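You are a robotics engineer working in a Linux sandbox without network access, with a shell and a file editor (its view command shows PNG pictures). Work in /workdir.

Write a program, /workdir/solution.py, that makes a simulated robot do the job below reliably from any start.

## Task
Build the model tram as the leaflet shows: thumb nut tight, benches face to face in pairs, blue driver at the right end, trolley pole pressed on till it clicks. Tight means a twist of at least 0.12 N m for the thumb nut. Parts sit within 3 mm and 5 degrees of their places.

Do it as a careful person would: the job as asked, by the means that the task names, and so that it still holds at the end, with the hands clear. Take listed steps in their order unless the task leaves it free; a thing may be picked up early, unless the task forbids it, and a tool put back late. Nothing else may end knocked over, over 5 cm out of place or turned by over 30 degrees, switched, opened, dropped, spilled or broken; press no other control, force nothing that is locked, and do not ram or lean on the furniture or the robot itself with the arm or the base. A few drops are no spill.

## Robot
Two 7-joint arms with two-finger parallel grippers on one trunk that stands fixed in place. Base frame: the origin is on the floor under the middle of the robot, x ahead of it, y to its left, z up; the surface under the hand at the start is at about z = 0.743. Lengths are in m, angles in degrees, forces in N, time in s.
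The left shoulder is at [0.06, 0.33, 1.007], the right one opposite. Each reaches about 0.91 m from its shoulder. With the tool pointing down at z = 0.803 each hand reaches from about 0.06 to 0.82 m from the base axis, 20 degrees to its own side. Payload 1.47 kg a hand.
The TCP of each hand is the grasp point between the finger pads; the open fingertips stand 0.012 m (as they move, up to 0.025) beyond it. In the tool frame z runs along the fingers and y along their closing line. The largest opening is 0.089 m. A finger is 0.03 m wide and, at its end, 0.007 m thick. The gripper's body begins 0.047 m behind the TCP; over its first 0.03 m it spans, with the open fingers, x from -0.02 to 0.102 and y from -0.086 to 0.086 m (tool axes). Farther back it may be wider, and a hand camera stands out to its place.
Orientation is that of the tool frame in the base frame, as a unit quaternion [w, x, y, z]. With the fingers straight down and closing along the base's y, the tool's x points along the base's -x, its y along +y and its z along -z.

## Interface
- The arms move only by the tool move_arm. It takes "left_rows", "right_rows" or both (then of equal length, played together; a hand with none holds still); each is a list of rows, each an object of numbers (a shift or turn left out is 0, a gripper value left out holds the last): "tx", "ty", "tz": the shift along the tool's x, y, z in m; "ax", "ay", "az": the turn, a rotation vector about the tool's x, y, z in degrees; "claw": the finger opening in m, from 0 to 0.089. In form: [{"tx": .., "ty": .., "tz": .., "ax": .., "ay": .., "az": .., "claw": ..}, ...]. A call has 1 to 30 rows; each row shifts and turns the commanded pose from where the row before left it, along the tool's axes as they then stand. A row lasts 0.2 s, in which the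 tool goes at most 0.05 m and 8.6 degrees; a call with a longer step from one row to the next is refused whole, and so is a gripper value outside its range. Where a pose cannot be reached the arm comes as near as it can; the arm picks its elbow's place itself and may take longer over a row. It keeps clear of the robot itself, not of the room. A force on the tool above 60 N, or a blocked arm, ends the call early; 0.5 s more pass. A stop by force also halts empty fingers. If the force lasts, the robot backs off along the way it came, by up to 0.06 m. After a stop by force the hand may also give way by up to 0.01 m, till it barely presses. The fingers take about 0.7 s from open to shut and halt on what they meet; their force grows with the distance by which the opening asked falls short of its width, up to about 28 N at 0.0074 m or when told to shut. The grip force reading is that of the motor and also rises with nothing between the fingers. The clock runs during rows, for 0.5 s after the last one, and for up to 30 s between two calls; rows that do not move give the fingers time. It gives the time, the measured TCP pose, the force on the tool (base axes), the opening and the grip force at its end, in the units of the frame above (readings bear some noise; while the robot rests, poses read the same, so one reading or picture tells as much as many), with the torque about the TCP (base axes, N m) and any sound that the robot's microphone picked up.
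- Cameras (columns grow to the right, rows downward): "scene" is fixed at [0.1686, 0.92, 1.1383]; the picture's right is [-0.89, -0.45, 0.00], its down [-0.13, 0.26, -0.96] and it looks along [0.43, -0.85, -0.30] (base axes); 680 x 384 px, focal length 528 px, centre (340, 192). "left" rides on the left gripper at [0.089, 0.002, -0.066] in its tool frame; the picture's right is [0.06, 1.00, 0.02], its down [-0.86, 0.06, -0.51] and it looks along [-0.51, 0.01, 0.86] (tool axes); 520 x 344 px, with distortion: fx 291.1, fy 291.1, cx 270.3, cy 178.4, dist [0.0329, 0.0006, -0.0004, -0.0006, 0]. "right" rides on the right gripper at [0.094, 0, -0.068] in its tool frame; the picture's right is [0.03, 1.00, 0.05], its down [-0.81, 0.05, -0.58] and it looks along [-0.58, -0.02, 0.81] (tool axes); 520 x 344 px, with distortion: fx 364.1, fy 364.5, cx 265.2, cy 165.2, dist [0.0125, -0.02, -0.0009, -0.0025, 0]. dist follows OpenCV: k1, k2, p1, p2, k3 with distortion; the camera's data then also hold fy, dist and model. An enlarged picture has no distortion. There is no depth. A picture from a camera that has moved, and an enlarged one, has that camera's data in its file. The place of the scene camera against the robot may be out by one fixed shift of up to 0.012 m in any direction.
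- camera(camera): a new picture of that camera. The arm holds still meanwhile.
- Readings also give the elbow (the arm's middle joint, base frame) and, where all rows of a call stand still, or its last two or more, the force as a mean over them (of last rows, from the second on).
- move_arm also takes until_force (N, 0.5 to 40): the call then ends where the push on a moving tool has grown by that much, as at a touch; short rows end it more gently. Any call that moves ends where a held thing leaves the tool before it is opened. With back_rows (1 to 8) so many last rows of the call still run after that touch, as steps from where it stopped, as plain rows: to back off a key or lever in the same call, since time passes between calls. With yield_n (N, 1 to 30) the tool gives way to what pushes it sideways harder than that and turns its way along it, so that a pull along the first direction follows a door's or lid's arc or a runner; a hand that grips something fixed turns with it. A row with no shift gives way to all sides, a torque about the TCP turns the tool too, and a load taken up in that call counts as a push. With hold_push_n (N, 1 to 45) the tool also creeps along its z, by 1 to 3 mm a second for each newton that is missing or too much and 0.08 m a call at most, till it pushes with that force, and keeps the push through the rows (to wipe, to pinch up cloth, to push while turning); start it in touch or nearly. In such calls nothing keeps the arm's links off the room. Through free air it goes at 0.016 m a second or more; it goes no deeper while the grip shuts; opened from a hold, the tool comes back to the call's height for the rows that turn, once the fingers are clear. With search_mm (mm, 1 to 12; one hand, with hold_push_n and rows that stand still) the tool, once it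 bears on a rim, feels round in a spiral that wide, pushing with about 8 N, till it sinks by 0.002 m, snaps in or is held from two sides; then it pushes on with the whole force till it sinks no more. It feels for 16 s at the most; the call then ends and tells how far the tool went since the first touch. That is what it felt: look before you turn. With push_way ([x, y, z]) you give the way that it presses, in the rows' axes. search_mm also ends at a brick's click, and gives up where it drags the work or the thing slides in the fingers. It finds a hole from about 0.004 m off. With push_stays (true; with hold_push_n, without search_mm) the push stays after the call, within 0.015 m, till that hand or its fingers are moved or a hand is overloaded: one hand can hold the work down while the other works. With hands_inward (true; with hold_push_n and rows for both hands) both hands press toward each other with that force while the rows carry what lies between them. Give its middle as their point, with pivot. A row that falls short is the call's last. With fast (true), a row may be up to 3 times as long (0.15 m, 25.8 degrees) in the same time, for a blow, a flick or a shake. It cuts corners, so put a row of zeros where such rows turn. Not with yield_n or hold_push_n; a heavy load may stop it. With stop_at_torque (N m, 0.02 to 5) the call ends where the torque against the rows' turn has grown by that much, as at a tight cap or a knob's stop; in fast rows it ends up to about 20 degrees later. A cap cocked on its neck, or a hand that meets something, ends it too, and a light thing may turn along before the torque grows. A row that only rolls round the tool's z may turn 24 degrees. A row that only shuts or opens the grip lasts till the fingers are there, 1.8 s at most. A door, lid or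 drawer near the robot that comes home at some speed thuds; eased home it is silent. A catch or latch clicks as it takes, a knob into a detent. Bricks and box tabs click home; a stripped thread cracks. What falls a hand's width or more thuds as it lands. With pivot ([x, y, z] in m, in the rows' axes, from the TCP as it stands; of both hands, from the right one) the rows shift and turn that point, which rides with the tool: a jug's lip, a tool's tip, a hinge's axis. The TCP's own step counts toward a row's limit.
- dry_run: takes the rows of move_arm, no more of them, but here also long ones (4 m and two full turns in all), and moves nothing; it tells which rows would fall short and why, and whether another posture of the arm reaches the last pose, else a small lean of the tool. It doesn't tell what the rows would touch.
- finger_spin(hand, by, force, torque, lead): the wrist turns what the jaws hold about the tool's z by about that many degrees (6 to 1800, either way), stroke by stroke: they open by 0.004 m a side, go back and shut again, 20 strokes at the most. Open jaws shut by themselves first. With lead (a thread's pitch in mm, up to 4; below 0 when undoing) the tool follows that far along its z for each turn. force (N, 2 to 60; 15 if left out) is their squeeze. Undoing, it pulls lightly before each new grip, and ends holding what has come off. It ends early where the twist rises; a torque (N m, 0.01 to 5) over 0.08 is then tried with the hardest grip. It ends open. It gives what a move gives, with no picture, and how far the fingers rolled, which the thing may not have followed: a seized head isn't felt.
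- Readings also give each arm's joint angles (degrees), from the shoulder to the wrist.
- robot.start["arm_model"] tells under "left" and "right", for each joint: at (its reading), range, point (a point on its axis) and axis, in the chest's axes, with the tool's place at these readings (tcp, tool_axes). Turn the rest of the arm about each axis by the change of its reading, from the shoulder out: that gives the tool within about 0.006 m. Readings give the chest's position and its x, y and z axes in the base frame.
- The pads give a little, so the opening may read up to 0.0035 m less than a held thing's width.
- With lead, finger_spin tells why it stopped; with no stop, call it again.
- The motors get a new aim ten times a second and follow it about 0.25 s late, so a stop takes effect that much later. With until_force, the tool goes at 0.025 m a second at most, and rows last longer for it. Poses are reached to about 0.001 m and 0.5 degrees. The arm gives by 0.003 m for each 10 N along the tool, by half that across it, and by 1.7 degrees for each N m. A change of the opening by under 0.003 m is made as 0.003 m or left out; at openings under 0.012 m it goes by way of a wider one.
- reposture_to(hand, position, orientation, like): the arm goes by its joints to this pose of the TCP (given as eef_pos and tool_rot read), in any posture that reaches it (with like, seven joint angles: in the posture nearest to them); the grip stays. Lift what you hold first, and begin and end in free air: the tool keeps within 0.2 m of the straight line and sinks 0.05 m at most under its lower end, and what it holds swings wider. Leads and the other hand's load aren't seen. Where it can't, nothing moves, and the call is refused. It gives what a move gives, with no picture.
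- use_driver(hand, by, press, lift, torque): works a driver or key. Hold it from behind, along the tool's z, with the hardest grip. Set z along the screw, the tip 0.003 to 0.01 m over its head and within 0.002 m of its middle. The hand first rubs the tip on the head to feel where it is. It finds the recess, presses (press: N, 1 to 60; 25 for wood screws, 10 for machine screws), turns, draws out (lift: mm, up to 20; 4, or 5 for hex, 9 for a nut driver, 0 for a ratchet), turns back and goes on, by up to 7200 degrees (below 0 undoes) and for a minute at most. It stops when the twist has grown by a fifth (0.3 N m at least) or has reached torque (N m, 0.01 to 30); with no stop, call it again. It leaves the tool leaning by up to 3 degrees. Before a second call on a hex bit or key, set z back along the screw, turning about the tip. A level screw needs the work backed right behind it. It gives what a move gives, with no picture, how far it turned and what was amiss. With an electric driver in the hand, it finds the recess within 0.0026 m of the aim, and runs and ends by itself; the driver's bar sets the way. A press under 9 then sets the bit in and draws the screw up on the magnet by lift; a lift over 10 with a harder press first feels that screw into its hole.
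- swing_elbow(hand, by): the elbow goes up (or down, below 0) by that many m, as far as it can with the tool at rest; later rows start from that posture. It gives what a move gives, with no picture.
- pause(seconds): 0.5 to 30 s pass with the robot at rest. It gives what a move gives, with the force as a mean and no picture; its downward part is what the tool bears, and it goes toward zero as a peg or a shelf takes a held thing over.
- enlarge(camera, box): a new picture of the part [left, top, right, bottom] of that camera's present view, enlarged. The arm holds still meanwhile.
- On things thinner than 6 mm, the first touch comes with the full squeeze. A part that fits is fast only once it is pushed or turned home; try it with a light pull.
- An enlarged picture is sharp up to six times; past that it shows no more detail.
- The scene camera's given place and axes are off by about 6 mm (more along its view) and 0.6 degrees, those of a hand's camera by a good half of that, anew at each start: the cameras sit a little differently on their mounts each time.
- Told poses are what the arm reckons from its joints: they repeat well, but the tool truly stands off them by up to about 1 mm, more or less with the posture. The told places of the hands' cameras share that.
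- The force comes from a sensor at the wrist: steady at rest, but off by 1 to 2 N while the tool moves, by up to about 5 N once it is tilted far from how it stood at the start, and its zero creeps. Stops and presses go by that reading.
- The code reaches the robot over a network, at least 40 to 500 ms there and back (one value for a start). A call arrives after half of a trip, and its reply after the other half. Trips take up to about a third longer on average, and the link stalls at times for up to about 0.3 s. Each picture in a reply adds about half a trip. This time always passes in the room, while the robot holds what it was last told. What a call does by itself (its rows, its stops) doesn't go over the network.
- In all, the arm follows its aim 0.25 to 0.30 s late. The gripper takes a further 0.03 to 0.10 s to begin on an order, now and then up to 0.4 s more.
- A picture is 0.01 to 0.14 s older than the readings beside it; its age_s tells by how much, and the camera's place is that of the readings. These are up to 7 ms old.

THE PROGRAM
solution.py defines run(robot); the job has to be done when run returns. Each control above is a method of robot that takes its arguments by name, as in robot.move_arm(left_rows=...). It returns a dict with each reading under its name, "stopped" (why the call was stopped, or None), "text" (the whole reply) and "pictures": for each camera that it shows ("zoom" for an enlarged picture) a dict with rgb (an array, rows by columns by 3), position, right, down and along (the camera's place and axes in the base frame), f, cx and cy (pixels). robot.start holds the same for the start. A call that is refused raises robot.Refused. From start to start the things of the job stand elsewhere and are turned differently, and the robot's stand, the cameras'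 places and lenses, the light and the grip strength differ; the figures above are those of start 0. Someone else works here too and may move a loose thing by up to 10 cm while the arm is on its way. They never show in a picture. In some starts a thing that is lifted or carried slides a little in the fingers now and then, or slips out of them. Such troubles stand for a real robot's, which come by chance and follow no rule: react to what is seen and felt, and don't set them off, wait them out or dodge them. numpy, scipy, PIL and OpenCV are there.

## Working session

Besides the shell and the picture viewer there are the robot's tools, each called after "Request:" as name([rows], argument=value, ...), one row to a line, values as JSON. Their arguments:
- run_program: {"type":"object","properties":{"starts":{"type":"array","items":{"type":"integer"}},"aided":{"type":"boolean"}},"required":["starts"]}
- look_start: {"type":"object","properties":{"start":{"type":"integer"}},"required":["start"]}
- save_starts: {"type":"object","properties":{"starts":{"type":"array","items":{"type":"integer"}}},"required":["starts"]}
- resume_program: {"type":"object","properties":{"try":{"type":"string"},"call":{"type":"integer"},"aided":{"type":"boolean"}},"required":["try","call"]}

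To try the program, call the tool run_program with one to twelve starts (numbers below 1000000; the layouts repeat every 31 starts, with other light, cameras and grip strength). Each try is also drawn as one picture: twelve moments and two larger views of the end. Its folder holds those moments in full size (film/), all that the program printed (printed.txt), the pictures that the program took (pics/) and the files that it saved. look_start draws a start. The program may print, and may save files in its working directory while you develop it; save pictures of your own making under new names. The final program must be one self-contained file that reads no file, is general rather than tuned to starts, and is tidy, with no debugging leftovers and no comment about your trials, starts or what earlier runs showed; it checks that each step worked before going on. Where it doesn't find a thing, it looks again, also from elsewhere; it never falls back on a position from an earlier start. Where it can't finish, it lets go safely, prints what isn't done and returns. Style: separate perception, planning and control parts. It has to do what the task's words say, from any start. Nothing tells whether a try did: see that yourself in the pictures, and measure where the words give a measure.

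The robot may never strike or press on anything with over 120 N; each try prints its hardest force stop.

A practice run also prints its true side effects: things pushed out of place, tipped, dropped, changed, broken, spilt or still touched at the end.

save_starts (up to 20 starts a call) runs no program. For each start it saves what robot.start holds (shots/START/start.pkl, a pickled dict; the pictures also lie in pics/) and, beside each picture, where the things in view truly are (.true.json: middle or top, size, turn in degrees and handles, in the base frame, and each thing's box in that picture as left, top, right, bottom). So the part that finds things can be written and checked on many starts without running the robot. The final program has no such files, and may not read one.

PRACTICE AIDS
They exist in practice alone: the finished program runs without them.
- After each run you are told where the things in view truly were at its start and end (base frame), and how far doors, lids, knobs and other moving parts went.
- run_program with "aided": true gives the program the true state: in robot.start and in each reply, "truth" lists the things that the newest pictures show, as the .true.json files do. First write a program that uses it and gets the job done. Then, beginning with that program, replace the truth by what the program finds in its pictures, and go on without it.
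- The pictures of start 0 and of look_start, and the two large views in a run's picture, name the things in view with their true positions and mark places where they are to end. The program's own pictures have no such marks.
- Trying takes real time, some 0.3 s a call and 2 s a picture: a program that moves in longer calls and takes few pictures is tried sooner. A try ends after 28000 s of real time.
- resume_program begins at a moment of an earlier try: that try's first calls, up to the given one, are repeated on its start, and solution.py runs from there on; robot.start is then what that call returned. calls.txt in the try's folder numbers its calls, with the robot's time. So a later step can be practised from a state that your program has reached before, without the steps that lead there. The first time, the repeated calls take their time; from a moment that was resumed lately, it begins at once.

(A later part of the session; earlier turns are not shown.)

View /workdir/dev/v/a.png

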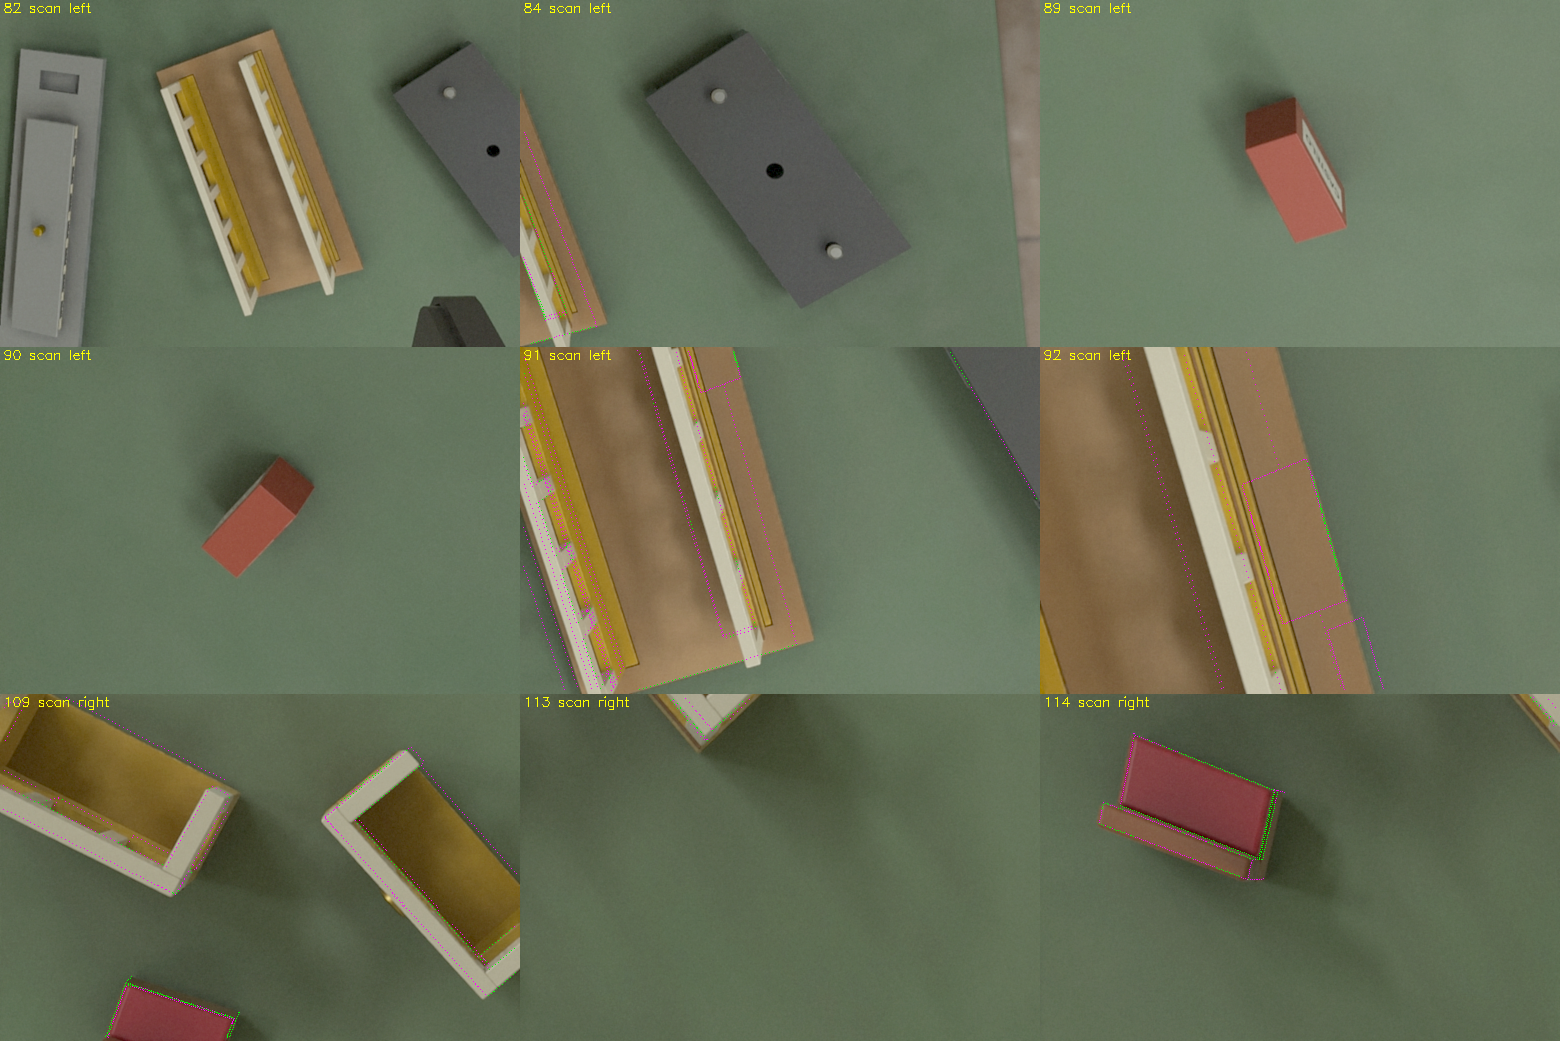

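```bash
cd /workdir && wc -l src/*.py dev/*.py && cat src/a_geometry.py src/b_kit.py
```

```text
   246 src/a_geometry.py
   272 src/b_kit.py
   252 src/c_fit.py
   331 src/d_detect.py
   148 src/e_reach.py
   322 src/f_plan.py
   204 src/g_control.py
   213 src/h_eyes.py
   176 src/i_hands.py
   146 src/j_job.py
    68 dev/ba.py
    21 dev/ba2.py
    82 dev/base0.py
    14 dev/build.py
    49 dev/collect.py
    18 dev/e1.py
     5 dev/e2.py
     6 dev/ed.py
    30 dev/lib.py
    84 dev/log.py
    62 dev/models0.py
    16 dev/mont.py
    13 dev/montage.py
    28 dev/ortho.py
    26 dev/rv.py
    15 dev/t1.py
    36 dev/t10.py
     8 dev/t11.py
    17 dev/t12.py
    23 dev/t13.py
    15 dev/t14.py
    22 dev/t2.py
    40 dev/t3.py
    13 dev/t4.py
    37 dev/t5.py
    17 dev/t6.py
    20 dev/t7.py
    25 dev/t8.py
    14 dev/t9.py
     6 dev/tr.py
     7 dev/truth.py
    26 dev/x1.py
    29 dev/x2.py
    17 dev/x3.py
  3219 total
"""Builds the model tram of the leaflet with two arms and their hand cameras.

Lengths are in mm and angles in degrees; poses are 4 x 4 matrices in the base frame.
The parts: geometry, the kit's shapes, perception, planning, control, and the job itself.
"""
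import contextlib
import functools
import itertools
from dataclasses import dataclass

import cv2
import numpy as np
from scipy.ndimage import maximum_filter1d
from scipy.optimize import least_squares
from scipy.spatial import ConvexHull
from scipy.spatial.transform import Rotation


# ======================================================================================
# Geometry
# ======================================================================================

X, Y, Z = np.eye(3)


def shift(x=0.0, y=0.0, z=0.0):
    pose = np.eye(4)
    pose[:3, 3] = x, y, z
    return pose


def turn(rotvec):
    pose = np.eye(4)
    pose[:3, :3] = cv2.Rodrigues(np.radians(np.asarray(rotvec, float)))[0]
    return pose


def rotvec_of(pose):
    return Rotation.from_matrix(pose[:3, :3]).as_rotvec(degrees=True)


def inv(pose):
    out = np.eye(4)
    out[:3, :3] = pose[:3, :3].T
    out[:3, 3] = -pose[:3, 3] @ pose[:3, :3]
    return out


def apply(pose, points):
    return np.asarray(points, float) @ pose[:3, :3].T + pose[:3, 3]


def apply_each(poses, points):
    return points @ np.swapaxes(poses[..., :3, :3], -1, -2) + poses[..., None, :3, 3]


def nudge(pose, step, about=None):
    """The pose shifted by step[:3] and turned by step[3:] (outer axes) about a point."""
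    about = pose[:3, 3] if about is None else about
    return shift(*(about + step[:3])) @ turn(step[3:]) @ shift(*-about) @ pose


def gap(pose, origin, point=(0, 0, 0)):
    """The step that takes origin to pose, turning about a point that rides on them."""
    return np.r_[apply(pose, point) - apply(origin, point), rotvec_of(pose @ inv(origin))]


def norm(v):
    return np.linalg.norm(v, axis=-1)


def dot(a, b):
    return (a * b).sum(-1, keepdims=True)


def unit(v):
    return v / np.maximum(norm(v), 1e-12)[..., None]


def wrap(angle):
    return (angle + 180.0) % 360.0 - 180.0


def heading(v):
    return np.degrees(np.arctan2(v[1], v[0]))


def angle_between(a, b):
    return np.degrees(np.arccos(np.clip(unit(a) @ unit(b), -1, 1)))


def swing(a, b):
    """The rotation vector that turns direction a into direction b."""
    axis = np.cross(a, b)
    if norm(axis) < 1e-9:
        axis = np.cross(a, X if abs(a[0]) < 0.9 else Y)
    return unit(axis) * angle_between(a, b)


class Solid:
    """A convex piece of a shape; without a paint it is cut out of the other pieces."""

    def __init__(self, points, paint):
        self.points, self.paint = np.asarray(points, float), paint

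    def moved(self, pose):
        return Solid(apply(pose, self.points), self.paint)

    def skin(self, spacing):
        """Points spread over the surface."""
        points = []
        for corners in self.points[ConvexHull(self.points).simplices]:
            count = int(1.5 * norm(corners - np.roll(corners, 1, 0)).max() / spacing) + 1
            i, j = np.triu_indices(count + 1)
            points.append(np.c_[i, j - i, count - j] @ corners / count)
        points = np.vstack([self.points, *points])
        return points[np.unique(np.rint(points / spacing), axis=0, return_index=True)[1]]

    def faces_and_edges(self):
        hull = ConvexHull(self.points)
        same = np.abs(hull.equations[:, None] - hull.equations[None]).max(2) < 1e-6
        kept, face = np.unique(same.argmax(1), return_inverse=True)
        edges = [(*np.delete(corners, k), face[i], face[j])
                 for i, (corners, others) in enumerate(zip(hull.simplices, hull.neighbors))
                 for k, j in enumerate(others) if face[i] < face[j]]
        return hull.equations[kept], np.array(edges)


def span(extent):
    return (-extent / 2, extent / 2) if np.isscalar(extent) else extent


def block(xs, ys, zs, paint=None, at=(0, 0)):
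    """A box; each extent is a (from, to) pair or a centred size."""
    return Solid(np.array(list(itertools.product(span(xs), span(ys), span(zs)))) + (*at, 0), paint)


def lathe(profile, paint=None, at=(0, 0), sides=16):
    """A round piece about z from (diameter, z) pairs."""
    a = np.arange(sides) * 2 * np.pi / sides
    ring = np.c_[np.cos(a), np.sin(a), 0 * a] * np.pi / sides / np.sin(np.pi / sides) / 2
    return Solid(np.vstack([ring * d + (*at, z) for d, z in profile]), paint)


def rod(diameter, zs, paint=None, at=(0, 0), sides=16):
    return lathe([(diameter, z) for z in span(zs)], paint, at, sides)


class Shape:
    """A rigid thing made of convex pieces: it can be hit by rays and knows its edges."""

    def __init__(self, solids):
        self.solids = solids = sorted(solids, key=lambda s: s.paint is None)
        self.paints = np.array([PAINT[s.paint] for s in solids if s.paint])
        planes, edges = zip(*[s.faces_and_edges() for s in solids])
        self.first = np.cumsum([0] + [len(p) for p in planes])
        offsets = np.cumsum([0] + [len(s.points) for s in solids])
        self.planes = np.vstack(planes)
        self.vertices = np.vstack([s.points for s in solids])
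        self.edges = np.vstack([e + (v, v, f, f) for e, v, f in zip(edges, offsets, self.first)])
        self.hollow = self.edges[:, 2] >= self.first[len(self.paints)]
        self.smooth = (self.planes[self.edges[:, 2], :3] * self.planes[self.edges[:, 3], :3]).sum(1) > 0.85
        points = self.vertices[:offsets[len(self.paints)]]
        self.hull = points[ConvexHull(points).vertices]
        self.low, self.high = points.min(0), points.max(0)
        self.middle = (self.low + self.high) / 2
        self.radius = norm(self.hull - self.middle).max()

    def skin(self):
        return np.vstack([solid.skin(np.clip(self.radius / 10, 3, 25)) for solid in self.solids if solid.paint])

    def cast(self, eye, rays):
        """Distance, surface normal and paint where unit rays from one eye first hit."""
        depth, normal, paint = np.full(len(rays), np.inf), np.zeros((len(rays), 3)), np.zeros(len(rays), int)
        slabs = (np.array([self.low, self.high])[:, None] - eye) / (rays + 1e-12)
        near = np.flatnonzero(np.maximum(slabs.min(0).max(1), 0) < slabs.max(0).min(1))
        if not len(near):
            return depth, normal, paint
        slope = (self.planes[:, :3] @ rays[near].T + 1e-12).astype(np.float32)
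        reach = -(self.planes @ np.r_[eye, 1]).astype(np.float32)[:, None] / slope
        entry, leave = np.where(slope < 0, reach, -np.inf), np.where(slope > 0, reach, np.inf)
        ranges = list(zip(self.first, self.first[1:]))
        t_in = np.array([entry[a:b].max(0) for a, b in ranges])
        t_out = np.array([leave[a:b].min(0) for a, b in ranges])
        count = len(self.paints)
        t = t_in[:count]
        for cut in range(count, len(ranges)):
            t = np.where((t > t_in[cut] - 0.01) & (t < t_out[cut]), t_out[cut], t)
        t = np.where((t < t_out[:count] - 0.01) & (t > 0), t, np.inf)
        best = t.min(0)
        hit = np.isfinite(best)
        plane = (reach[:, hit] == best[hit]).argmax(0)
        depth[near], paint[near] = best, self.paints[t.argmin(0)]
        normal[near[hit]] = self.planes[plane, :3] * -np.sign(slope[plane, np.flatnonzero(hit)])[:, None]
        return depth, normal, paint

    def outline(self, eye):
        """The edges that may show from an eye, as pairs of vertex numbers."""
        facing = (self.planes @ np.r_[eye, 1] > 0)[self.edges[:, 2:]]
        sharp = ~self.smooth & (facing.any(1) | self.hollow)
        return self.edges[sharp | (~self.hollow & (facing[:, 0] != facing[:, 1])), :2]

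    def distance(self, points):
        """A lower bound of each point's distance from the pieces, below zero inside."""
        count = len(self.paints)
        planes = self.planes[:self.first[count]]
        height = planes[:, :3] @ points.T + planes[:, 3:]
        return np.min([height[a:b].max(0) for a, b in zip(self.first[:count], self.first[1:])], 0)


class Body:
    """A shape at a pose."""

    def __init__(self, kind, pose, shape=None):
        self.kind, self.pose, self.shape = kind, pose, shape or SHAPES[kind]
        self.examined = False

    def at(self, pose):
        return Body(self.kind, pose, self.shape)

    def is_same(self, other):
        return self.kind == other.kind and norm(self.middle - other.middle) < 11

    @property
    def middle(self):
        return apply(self.pose, self.shape.middle)

    @property
    def hull(self):
        return apply(self.pose, self.shape.hull)

    def surroundings(self, margin):
        return (self.hull[:, None] + margin * np.vstack([np.eye(3), -np.eye(3)])).reshape(-1, 3)


def cast(bodies, eye, rays):
    """Distance, normal, paint and body number (-1 for none) of each ray's first hit."""
    depth, normal = np.full(len(rays), 1e5), np.tile(Z, (len(rays), 1))
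    paint, owner = np.full(len(rays), PAINT['table']), np.full(len(rays), -1)
    for number, body in enumerate(bodies):
        rotation = body.pose[:3, :3]
        d, n, p = body.shape.cast(apply(inv(body.pose), eye), rays @ rotation)
        first = d < depth
        depth[first], normal[first], paint[first], owner[first] = d[first], n[first] @ rotation.T, p[first], number
    return depth, normal, paint, owner


# ======================================================================================
# The kit: what the things look like, where they can be held, and where they belong
# ======================================================================================

COLOURS = {
    'table': (67, 85, 66), 'red': (115, 40, 37), 'blue': (33, 49, 90), 'brown': (70, 42, 26),
    'yellow': (125, 86, 13), 'cream': (170, 162, 140), 'brass': (90, 65, 10), 'wood': (140, 108, 72),
    'black': (36, 36, 34), 'grey': (89, 90, 90), 'steel': (105, 105, 98), 'cobble': (100, 94, 85),
    'kerb': (46, 43, 38), 'white': (150, 146, 135), 'skin': (115, 90, 62), 'finger': (30, 29, 25),
    'stripe': (75, 48, 22),
}
PAINT = {name: number for number, name in enumerate(COLOURS)}
ENDS = (-1, 1)
ALONG_X, ALONG_Y = turn((0, 90, 0)), turn((-90, 0, 0))


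def plinth_solids():
    solids = [block(260, 110, (0, 11.99), 'kerb'), block(260, 110, (11.97, 12), 'cobble'),
              block(60, (-55.4, -54), (1.5, 10), 'brass'), block(26, 20, (12, 40), 'black'),
              lathe([(6, 40), (6, 62.5), (4, 64)], 'steel')]
    for y in (-15, 15):
        solids.append(block(260, 2.6, (12, 15), 'kerb', (0, y)))
        for x, way in itertools.product((-32, 32), ENDS):
            solids.append(Solid([(x + way * dx, y + dy, z) for dy in (-3, 3) for dx, z in
                                 ((5.2, 15), (5.2, 16.5), (11, 22.5), (14, 22.5), (14, 15))], 'black'))
    return solids


def wheelset_solids():
    solids = [rod(21.8, (12.5, 17.5), 'black', sides=20), rod(21.8, (-17.5, -12.5), 'black', sides=20),
              rod(12, 25, 'grey'), rod(4, 52, 'steel')]
    return [solid.moved(ALONG_Y) for solid in solids]


def truck_solids():
    solids = [block(108, 50, (16, 20), 'black'), rod(6.8, (16, 20))]
    for end in ENDS:
        solids += [block(108, 5.3, (0, 16), 'black', (0, end * 22.35)), rod(6, (20, 24.5), 'black', (end * 39, 0)),
                   lathe([(6, 24.5), (4, 26)], 'steel', (end * 39, 0))]
    return solids


def floor_solids():
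    solids = [block(220, 58, (0, 3), 'red'), block(220, 58, (3, 8), 'wood'), rod(6.6, (0, 8))]
    for end in ENDS:
        solids += [block(16.8, 24.8, (3, 8), at=(end * 24, 0)), block(16.8, 24.8, (3, 8), at=(end * 54, 0)),
                   rod(12.8, (3, 8), at=(end * 74, 0)), block(22.7, 48.7, (3, 8), at=(end * 95, 0)),
                   block(132.7, 10.7, (3, 8), at=(0, end * 21)), rod(6.6, (0, 8), at=(end * 39, 0))]
    return solids


def nut_solids():
    return [rod(12, (0, 4), 'brass'), rod(20.76, (4, 13), 'brass', sides=12).moved(turn(Z * 15)), rod(6.6, (0, 13))]


def bench_solids():
    return [block(15.7, 23.8, (0.8, 12.7), 'brown'), block((-7.8, -4.3), 23.7, (12.7, 28.4), 'brown'),
            block((-4.3, 7.7), 22.9, (12.7, 14.6), 'red'), block(12, 20, (0, 0.8), 'brown')]


def figure_solids(paint):
    return [lathe([(12, 0), (12, 22.3), (5.4, 27.3)], paint), lathe([(11.9, 35.6), (9.2, 39)], paint),
            lathe([(5.2, 27.3), (9, 29.9), (10.4, 32.5), (9, 35.6)], 'skin')]


def side_solids():
    wall = (-3, 1)
    return [block(132, 10, (0, 4.8), 'yellow'), block(132, wall, (4.8, 26.5), 'yellow'),
            block(132, wall, (48, 56), 'cream'), block(132, (-3.4, -2), (22.5, 26.3), 'stripe'),
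            *[block(4.8, wall, (26.5, 48), 'cream', (post * 21.2, 0)) for post in range(-3, 4)]]


def cab_solids():
    front = (7, 11)
    solids = [block(22, 48, (0, 4), 'yellow'), block(front, 48, (0, 26.5), 'yellow'),
              block(front, 48, (48, 56), 'cream'), block((11, 11.4), 48, (22, 25.5), 'stripe'),
              rod(9, (11, 12.5), 'brass').moved(shift(z=15) @ ALONG_X)]
    for end in ENDS:
        wall = (0, end * 22)
        solids += [block(22, 4, (0, 26.5), 'yellow', wall), block(22, 4, (48, 56), 'cream', wall),
                   block(front, 4, (26.5, 48), 'cream', wall), block((-11, -7), 4, (26.5, 48), 'cream', wall),
                   block(front, 4, (26.5, 48), 'cream', (0, end * 8))]
    return solids


def roof_solids():
    return [block(200, 39, (0, 4), 'grey'), block(224, 56, (4, 13.3), 'grey'), block(136, 29, (13.3, 21), 'cream'),
            block(139.3, 32.3, (21, 23), 'grey'), lathe([(6, 23), (6, 29.5), (4, 31)], 'brass'),
            *[block(12.6, 26.6, (8.3, 13.3), at=(end * 94, 0)) for end in ENDS]]


def box_solids():
    return [block(12, 26, (0, 16), 'red'), block(12.2, 20, (5.5, 14.5), 'white')]


POLE_ROD = shift(z=13) @ turn((0, -61, 0))


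def pole_solids():
    return [rod(24, (0, 13), 'black', sides=20), rod(2.3, (0, 70.4), 'brass', sides=12).moved(POLE_ROD),
            rod(5.9, 2.2, 'brass', sides=12).moved(POLE_ROD @ shift(z=70.4) @ ALONG_Y)]


RACK_SLOTS = [shift(0, end * 22, 4) for end in ENDS]


def rack_solids():
    return [block(150, 76, (0, 9), 'wood'), *[block(132.6, 10.6, (0, 5)).moved(slot) for slot in RACK_SLOTS]]


def leaflet_shape(ys):
    """The sloping leaflet as a flight of steps; its lower edge runs along y."""
    return Shape([block((x, 180), ys, (0, 1.7 * (x + 10)), 'white') for x in range(0, 150, 10)])


def finger_solids():
    """One finger and its links; the origin is at the tip of its pad, z runs toward the tip."""
    links = np.vstack([block(28, (2, 16), (-40, -34)).points, block(28, (-8, 54), (-75, -62)).points])
    return [block(29, (0, 2), (-36, -0.5), 'finger'), block(31, (2, 7.1), (-37, 0), 'finger'),
            block(16, (7.1, 14), (-45, -8.2), 'finger'), Solid(links, 'finger')]


SHAPES = {kind: Shape(solids) for kind, solids in {
    'plinth': plinth_solids(), 'wheelset': wheelset_solids(), 'truck': truck_solids(), 'floor': floor_solids(),
    'nut': nut_solids(), 'bench': bench_solids(), 'driver': figure_solids('blue'),
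    'passenger': figure_solids('red'), 'side': side_solids(), 'cab': cab_solids(), 'roof': roof_solids(),
    'box': box_solids(), 'pole': pole_solids(), 'rack': rack_solids(),
    'tray': [block(81, 54, (0, 6), 'wood')], 'peg': [block(40, 44, (0, 7.6), 'wood'), rod(5.6, (7.6, 14.5), 'wood')],
    'finger': finger_solids(),
}.items()}

COUNTS = {'plinth': 1, 'floor': 1, 'roof': 1, 'side': 2, 'rack': 1, 'truck': 1, 'tray': 1, 'cab': 2,
          'peg': 1, 'wheelset': 2, 'pole': 1, 'bench': 4, 'box': 2, 'nut': 1, 'driver': 1, 'passenger': 1}
FIXTURES = ('leaflet', 'rack', 'tray', 'peg', 'stray')
FIGURES = ('driver', 'passenger')
ROUND = ('nut', *FIGURES)
ONE_WAY = ('bench', 'side', 'cab', 'pole')
LYING_UPS = {
    'truck': [-Z, Y], 'floor': [-Z, Y], 'roof': [-Z, Y], 'nut': [X, -Z], 'driver': [X, -Z], 'passenger': [X, -Z],
    'bench': [X, -X, Y, -Y, unit(np.array([-15.5, 0, -12]))], 'cab': [X, -X, Y, -Y, -Z], 'box': [X, Y, -Z],
    'side': [unit(Y + 0.04 * Z), unit(-Y + 0.07 * Z)], 'pole': [Z],
}


def ups(kind, toppled=True):
    """The directions of a thing that may point up while it rests; the usual ones come first."""
    usual = [unit(np.array([0.17, end, 0.02])) for end in ENDS] if kind == 'pole' else [Z]
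    return usual + (LYING_UPS.get(kind, []) if toppled else [])


def resting(kind, up, yaw, spot):
    """The pose of a thing that rests with its middle over a spot."""
    shape, pose = SHAPES[kind], turn(Z * yaw) @ turn(swing(up, Z))
    return shift(*(spot - np.r_[apply(pose, shape.middle)[:2], apply(pose, shape.hull)[:, 2].min()])) @ pose


def likenesses(kind):
    """The turns that leave a part as it is."""
    if kind in ROUND:
        return [turn(Z * angle) for angle in range(0, 360, 30)]
    if kind == 'wheelset':
        return [turn(Z * end) @ turn(Y * roll) for end in (0, 180) for roll in range(0, 360, 15)]
    return [np.eye(4)] if kind in ONE_WAY else [np.eye(4), turn(Z * 180)]


def sits_at(body, place):
    """Whether a part is well within the allowed distance and angle of a place."""
    miss = gap(inv(place) @ body.pose, np.eye(4), body.shape.middle)
    counted = (1, 1, 0) if body.kind in ROUND else (1, 0, 1) if body.kind == 'wheelset' else (1, 1, 1)
    return norm(miss[:3]) < 2.5 and norm(miss[3:] * counted) < 4


# Where a face tells a thing's front from its back: the marked strip and a plain one, as (xs, y, zs).
MARKS = {
    'plinth': ((np.linspace(-26, 26, 27), -55, (4, 6, 8)), (np.r_[-100:-40:4, 40:100:4], -55, (4, 6, 8))),
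    'side': ((np.linspace(-55, 55, 40), -3, (23.7, 24.7)), (np.linspace(-55, 55, 40), -3, (15, 18))),
}
ABOUT_FACE = {'plinth': turn(Z * 180), 'side': shift(y=-2) @ turn(Z * 180)}

# Where fingers can take a part: the point between the pads, their closing line, and the width there.
AROUND = [apply(turn(Z * angle), Y) for angle in range(0, 180, 30)]
PINCHES = {
    'plinth': [((0, 0, 33), Y, 20), ((0, 0, 33), X, 26)],
    'wheelset': [((0, 0, 0), Y, 52), ((0, 15, 0), X, 21.8), ((0, -15, 0), X, 21.8)],
    'truck': [((0, 0, 13), Y, 50)],
    'floor': [((x, 0, 4.5), Y, 58) for x in (0, -45, 45)],
    'nut': [((0, 0, 8.5), axis, 20.3) for axis in AROUND],
    'bench': [((-3, 0, 13), Y, 24), ((0, 0, 9), X, 16)],
    'driver': [((0, 0, 17), axis, 12) for axis in AROUND],
    'passenger': [((0, 0, 17), axis, 12) for axis in AROUND],
    'side': [((0, -1, 47), Y, 4), *[((x, -1, 28), Z, 56) for x in (0, -42, 42)]],
    'cab': [((0, 0, 21), Y, 48), ((0, 0, 48), Y, 48), *[((0, y, z), X, 22) for y in (-19, 19) for z in (21, 48)]],
    'roof': [*[((x, 0, 9), Y, 56) for x in (0, -40, 40, -80, 80)], *[((0, 0, 28.3), axis, 6) for axis in AROUND]],
    'box': [((0, 0, 10), Y, 26), ((0, 0, 10), X, 12)],
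    'pole': [(apply(POLE_ROD, Z * along), POLE_ROD[:3, 0], 2.3) for along in (28, 40, 47)],
}

# The grip from above with which a part is built in: where the fingertips end, and the width along y.
SEATING_GRIPS = {
    'wheelset': ((0, 0, -7), 52), 'truck': ((0, 0, 6), 50), 'floor': ((0, 0, 1.3), 58), 'nut': ((0, 0, 4.5), 20.3),
    'bench': ((0, 0, 7.5), 24), 'driver': ((7.5, 0, 12), 12), 'passenger': ((7.5, 0, 12), 12),
    'side': ((0, -1, 35), 4), 'cab': ((0, 0, 22), 48), 'roof': ((0, 0, 2.5), 56), 'box': ((0, 0, 7.5), 26),
    'pole': ((5, 0, 3), 24),
}

# How high above its seat a part stays till it is turned or pressed home.
LOOSE_HEIGHTS = {'nut': 6.5, 'pole': 4}


def is_grip_usable(kind, slip):
    """Whether the fingers still clear a part's neighbours after it slid by a step, in the tool's axes."""
    return abs(slip[0]) < (3.5 if kind in ROUND else 7) and slip[2] > -2 and abs(slip[4]) < 10


def either_way(*edges):
    return list(itertools.product(*[[(edge, slant), (-edge, slant)] for edge, slant in edges]))


# A foot enters its pocket aslant. Each way of entry lists the edges that lead, in their order, with their slants.
ENTRIES = {
    'bench': either_way((12 * Y, 7), (8 * X, 10)), 'side': either_way((66 * X, 1.5), (-5 * Y, 12)),
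    'cab': either_way((24 * Y, 3.5), (11 * X, 8)), 'roof': either_way((19.5 * Y, 8)),
    'box': either_way((13 * Y, 6.5), (6 * X, 13)),
    **dict.fromkeys(FIGURES, [((6 * X, 14),), *either_way((6 * Y, 14))]),
}


def slanted(entry, offsets=(0, 0), shares=(1, 1)):
    """A part's pose against its seat, with each leading edge moved outward and dipped by a share of its slant."""
    pose, corner = np.eye(4), np.zeros(3)
    for (edge, slant), offset, share in zip(entry, offsets, shares):
        pose = shift(*offset * unit(edge)) @ pose @ turn(np.cross(Z, unit(edge)) * slant * share)
        corner = corner + edge
    return shift(*corner) @ pose @ shift(*-corner)


@dataclass(eq=False)
class Seat:
    """Where a part belongs: its pose on an earlier part, and how far it slides down into it."""
    name: str
    kind: str
    base: str
    pose: np.ndarray
    depth: float


def facing(x, y, z, way):
    return shift(x, y, z) @ turn(Z * (0 if way > 0 else 180))


# The leaflet's steps in their order; x runs to the right for one who reads the plinth's nameplate.
SEATS = [
    Seat('left wheelset', 'wheelset', 'plinth', shift(-32, 0, 26), 9),
    Seat('right wheelset', 'wheelset', 'plinth', shift(32, 0, 26), 9),
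    Seat('truck', 'truck', 'plinth', shift(z=24), 24),
    Seat('floor', 'floor', 'truck', shift(z=20), 20),
    Seat('thumb nut', 'nut', 'floor', shift(z=8), 12),
    *[Seat(f'bench {number}', 'bench', 'floor', facing(x, 0, 3, way), 5)
      for number, (x, way) in enumerate(((-54, 1), (-24, -1), (24, 1), (54, -1)), 1)],
    Seat('driver', 'driver', 'floor', facing(74, 0, 3, 1), 5),
    Seat('passenger', 'passenger', 'floor', facing(-74, 0, 3, -1), 5),
    Seat('near side', 'side', 'floor', facing(0, -21, 3, 1), 5),
    Seat('far side', 'side', 'floor', facing(0, 21, 3, -1), 5),
    Seat('right cab', 'cab', 'floor', facing(95, 0, 3, 1), 5),
    Seat('left cab', 'cab', 'floor', facing(-95, 0, 3, -1), 5),
    Seat('roof', 'roof', 'floor', shift(z=55), 4),
    Seat('right destination box', 'box', 'roof', shift(94, 0, 8.3), 5),
    Seat('left destination box', 'box', 'roof', shift(-94, 0, 8.3), 5),
    Seat('trolley pole', 'pole', 'roof', shift(z=23), 8),
]
```

```bash
cd /workdir && cat src/c_fit.py
```

```text
# ======================================================================================
# Perception: fitting known shapes to the edges in pictures
# ======================================================================================

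def tint(rgb):
    """Two colour ratios that shading leaves alone and a colour cast only shifts."""
    r, g, b = np.moveaxis(np.log(np.asarray(rgb, np.float32) + 10), -1, 0)
    return np.stack([r - g, (r + g) / 2 - b], -1)


def lightness(rgb):
    return np.log(np.asarray(rgb, np.float32).mean(-1) + 10)


TINTS, LIGHTNESSES = tint(list(COLOURS.values())), lightness(list(COLOURS.values()))

# How far a fit may shift a body along and turn it about three axes.
ANY_POSE = np.array([20, 20, 20, 30, 30, 30.0])
AT_ANY_LEVEL = np.array([20, 20, 10, 0.01, 0.01, 30])
RESTING = np.array([20, 20, 0.15, 0.01, 0.01, 30])
LYING = np.array([20, 20, 1, 4, 4, 30.0])
SEATED = np.array([1, 1, 0.4, 0.01, 0.01, 1])
NUDGED = np.array([5, 5, 0.4, 0.01, 0.01, 2])
LET_GO = np.array([2, 2, 0.7, 2, 2, 4])
UNMOVED = np.array([0.5, 0.5, 0.15, 0.01, 0.01, 0.15])
IN_FINGERS = np.array([1.5, 0.4, 0.2, 0.2, 0.6, 0.3])
SLIDING = np.array([10, 0.5, 10, 0.5, 15, 0.5])


def table_colour(image):
    """The colour of the greenest wide area in a picture."""
    smooth = cv2.blur(image, (9, 9))
    r, g, b = np.moveaxis(np.log(smooth + 4), -1, 0)
    greenness = np.minimum(g - r, g - b)
    return np.median(smooth[greenness > np.percentile(greenness, 95) - 0.08], 0)


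class View:
    """A picture without distortion, its camera's pose, the fingers in it, and the table's colour."""

    def __init__(self, picture, pose, fingers=(), green=None):
        self.rgb, self.pose, self.fingers = picture['rgb'], pose, list(fingers)
        self.f, self.centre = picture['f'], np.array([picture['cx'], picture['cy']]) - 0.5
        self.size = np.array(self.rgb.shape[1::-1])
        self.soft = cv2.GaussianBlur(self.rgb.astype(np.float32), (0, 0), 0.7)
        self.green = table_colour(self.soft) if green is None else green

    @property
    def eye(self):
        return self.pose[:3, 3]

    def project(self, points):
        local = apply(inv(self.pose), points)
        return local[..., :2] / np.maximum(local[..., 2:], 1) * self.f + self.centre

    def rays(self, pixels):
        flat = (np.asarray(pixels) - self.centre) / self.f
        return unit(np.concatenate([flat, np.ones_like(flat[..., :1])], -1) @ self.pose[:3, :3].T)

    def on_level(self, pixels, z):
        rays = self.rays(pixels)
        return self.eye + rays * (z - self.eye[2]) / np.minimum(rays[..., 2:], -1e-3)

    def shows(self, pixels, margin=0):
        return ((pixels >= margin) & (pixels <= self.size - 1 - margin)).all(-1)

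    def sample(self, pixels, image=None):
        pixels = np.asarray(pixels, np.float32)
        return cv2.remap(self.soft if image is None else image, pixels[..., 0], pixels[..., 1],
                         cv2.INTER_LINEAR, borderMode=cv2.BORDER_REPLICATE)

    def pixel_size(self, point):
        return (point - self.eye) @ self.pose[:3, 2] / self.f


class Trace:
    """Points on a body's visible edges, and the picture's edges found across each of them."""

    def __init__(self, view, body, others, reach, count=500):
        self.view, self.pixel = view, max(view.pixel_size(body.middle), 0.02)
        self._pick_points(body, count)
        self._keep_visible(body, others)
        self.reach = int(np.clip(reach / self.pixel, 4, 70))
        if len(self.points):
            self._find_edges()

    def _keep(self, good):
        for name in ('points', 'pixels', 'across', 'source'):
            setattr(self, name, getattr(self, name)[good])

    def _pick_points(self, body, count):
        view, shape = self.view, body.shape
        edges = shape.outline(apply(inv(body.pose), view.eye))
        ends = view.project(apply(body.pose, shape.vertices[edges]))
        length = np.minimum(norm(ends[:, 1] - ends[:, 0]), 1500)
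        total = np.cumsum(length)
        marks = np.arange(1, total[-1], np.clip(total[-1] / (3 * count), 2, 12))
        edge = np.searchsorted(total, marks)
        share = (1 - (total[edge] - marks) / length[edge])[:, None]
        self.source = np.c_[edges[edge], share]
        self.points = shape.vertices[edges[edge, 0]] * (1 - share) + shape.vertices[edges[edge, 1]] * share
        self.pixels = view.project(apply(body.pose, self.points))
        self.across = unit(ends[edge, 1] - ends[edge, 0])[:, ::-1] * (1, -1)
        self._keep(view.shows(self.pixels, 3))

    def _keep_visible(self, body, others):
        view, count = self.view, len(self.points)
        aside = self.across * np.clip(0.25 / self.pixel, 1, 2.5)
        rays = view.rays(np.vstack([self.pixels - aside, self.pixels + aside]))
        depth, normal, paint, owner = (a.reshape(2, count, *a.shape[1:])
                                       for a in cast([body, *others, *view.fingers], view.eye, rays))
        behind = depth - norm(apply(body.pose, self.points) - view.eye)
        slack = 1.2 + 2 * self.pixel
        seen = ((np.abs(behind) < slack) & (owner == 0)).any(0) & ((behind > -slack) | (owner == 0)).all(0)
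        seen &= behind.max(0) > -slack / 2
        painted = paint[0] != paint[1]
        good = seen & (painted | ((normal[0] * normal[1]).sum(1) < 0.8) | (np.ptp(depth, axis=0) > 4))
        self.contrast = (TINTS[paint[1]] - TINTS[paint[0]])[good]
        self.weight = np.where(painted, 1.0, 0.5)[good]
        self._keep(good)

    def _find_edges(self):
        steps = np.arange(-self.reach - 2, self.reach + 3)
        line = self.pixels[:, None] + steps[:, None] * self.across[:, None]
        along = (self.across[:, ::-1] * (1, -1))[:, None]
        colour = np.mean([self.view.sample(line + k * along) for k in (-2, -1, 0, 1, 2)], 0)
        rise = norm(colour[:, 2:] - colour[:, :-2])
        before, here, after = rise[:, :-2], rise[:, 1:-1], rise[:, 2:]
        hue, light = tint(colour), lightness(colour)
        miss = norm(hue[:, 4:] - hue[:, :-4] - 0.85 * self.contrast[:, None])
        leeway = 0.2 + 0.35 * norm(self.contrast)[:, None] + 0.4 * np.abs(light[:, 4:] - light[:, :-4])
        agrees = np.exp(-0.5 * (miss / leeway) ** 2)
        clear = (here / (3 + 0.06 * colour[:, 2:-2].mean(2))) ** 2
        score = clear / (1 + clear) * (0.1 + 0.9 * agrees) * ((here > before) & (here >= after))
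        place = steps[2:-2] + np.clip((after - before) / np.maximum(4 * here - 2 * before - 2 * after, 1e-6), -.5, .5)
        best = np.argsort(-score, 1)[:, :6]
        self.score, self.offset = np.take_along_axis(score, best, 1), np.take_along_axis(place, best, 1)

    def travel(self, pose):
        """How many pixels each point has moved across its edge with the body at a pose."""
        return ((self.view.project(apply(pose, self.points)) - self.pixels) * self.across).sum(1)

    def slopes(self, pose, about):
        """Each point's travel for a unit step of the body, in each of its six freedoms."""
        points = apply(pose, self.points)
        local = apply(inv(self.view.pose), points)
        pull = np.c_[self.across, -(self.across * local[:, :2]).sum(1) / local[:, 2]] * (self.view.f / local[:, 2:])
        pull = pull @ self.view.pose[:3, :3].T
        return np.c_[pull, np.radians(np.cross(points - about, pull))]

    def match(self, pose, blur):
        """For each point, the way to the edges near it and how much they count."""
        way = self.offset - self.travel(pose)[:, None]
        near = self.score * np.exp(-0.5 * (way / blur) ** 2)
        total = near.sum(1)
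        sharp = near ** 2
        return (sharp * way).sum(1) / (sharp.sum(1) + 1e-12), self.weight * total / (total + 0.25)

    def support(self, pose):
        way = self.offset - self.travel(pose)[:, None]
        blur = max(1.2, 0.25 / self.pixel)
        return (np.minimum(1, self.score * 1.6) * np.exp(-0.5 * (way / blur) ** 2)).max(1)


class Fit:
    """A body's pose as fitted to views; quality is the share of its edges that were found."""

    def __init__(self, body, views, others=(), freedom=RESTING, reach=4.0, axes=np.eye(3)):
        self.body, self.views, self.others = body.at(body.pose), views, others
        self.start, self.axes = body.pose, np.kron(np.eye(2), axes)
        self.freedom = np.asarray(freedom, float)
        self.stiffness = self.axes @ np.diag(self.freedom ** -2) @ self.axes.T
        self.quality, self.count, self.knowledge = 0.0, 0, self.stiffness
        while self._trace(reach):
            if reach > 1.0:
                self._sweep(reach)
            self._settle(reach)
            if reach <= 1.0:
                self._judge()
                break
            reach = max(1.0, reach / 3)

    @property
    def pose(self):
        return self.body.pose

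    def _trace(self, reach):
        traces = [Trace(view, self.body, self.others, 1.3 * reach) for view in self.views]
        self.traces = [t for t in traces if len(t.points) >= 12]
        return bool(self.traces)

    def _sweep(self, reach):
        """Tries many small steps at once and takes the one that lays most edges on edges."""
        limit = np.minimum(2 * self.freedom, np.repeat([reach, min(15, np.degrees(reach / self.body.shape.radius))], 3))
        slopes = [t.slopes(self.pose, self.body.middle) @ self.axes for t in self.traces]
        draws = np.random.default_rng(0).uniform(-1, 1, (1200, 6)) * limit
        draws[0] = 0
        best = np.zeros(6)
        for scale in (1, 0.3):
            steps = np.clip(best + draws * scale, -limit, limit)
            total = np.zeros(len(steps))
            for t, slope in zip(self.traces, slopes):
                some = np.arange(0, len(slope), 1 + len(slope) // 300)
                blur = max(1.0, 0.2 * scale * reach / t.pixel)
                grid = np.arange(-t.reach - 1, t.reach + 2)
                field = (t.score[some, :, None] * np.exp(-0.5 * ((t.offset[some, :, None] - grid) / blur) ** 2)).max(1)
                field[:, [0, -1]] = 0
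                cell = np.clip(np.rint(slope[some] @ steps.T).astype(int) + t.reach + 1, 0, len(grid) - 1)
                total += t.weight[some] @ np.take_along_axis(field, cell, 1) / t.weight[some].sum()
            best = steps[np.argmax(total - 0.004 * ((steps / limit) ** 2).sum(1))]
        self.body.pose = nudge(self.pose, self.axes @ best, self.body.middle)

    def _settle(self, reach):
        for share in (0.3, 0.25, 0.2, 0.15, 0.15, 0.12, 0.12, 0.12):
            middle = self.body.middle
            matrix = self.stiffness.copy()
            pull = -self.stiffness @ gap(self.pose, self.start, self.body.shape.middle)
            for t in self.traces:
                way, weight = t.match(self.pose, max(1.0, share * min(reach, 3) / t.pixel, 0.2 / t.pixel))
                slope = t.slopes(self.pose, middle)
                weight = weight * min(1, 60 / len(way)) / max(0.7, 0.12 / t.pixel) ** 2
                matrix += slope.T @ (slope * weight[:, None])
                pull += slope.T @ (way * weight)
            self.body.pose = nudge(self.pose, np.linalg.solve(matrix, pull), middle)
            self.knowledge = matrix

    def _judge(self):
        found = sum(t.weight @ t.support(self.pose) for t in self.traces)
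        self.quality = found / sum(t.weight.sum() for t in self.traces)
        self.count = sum(len(t.points) for t in self.traces)


def calibrate(fits):
    """The correction to a camera's told place, and the true pose of the flat thing that it saw in fits."""
    middle = fits[0].body.shape.middle
    rough = shift(*fits[0].pose[:3, 3]) @ turn(Z * heading(fits[0].pose[:3, 0]))
    arm_error = np.diag(np.repeat([0.3, 0.08], 3) ** 2)
    weights = [np.linalg.inv(np.linalg.cholesky(np.linalg.inv(fit.knowledge) + arm_error)) for fit in fits]

    def unpack(p):
        return shift(*p[:3]) @ turn(p[3:6]), nudge(rough, np.r_[p[6:9], 0, 0, p[9]])

    def misses(p):
        correction, pose = unpack(p)
        seeming = [fit.views[0].pose @ inv(correction) @ inv(fit.views[0].pose) @ pose for fit in fits]
        return np.concatenate([p[:3] / 4, p[3:6] / 0.6,
                               *[w @ gap(s, fit.pose, middle) for w, s, fit in zip(weights, seeming, fits)]])

    plain = least_squares(misses, np.zeros(10)).x
    return unpack(least_squares(misses, plain, loss='soft_l1', f_scale=2).x)
```

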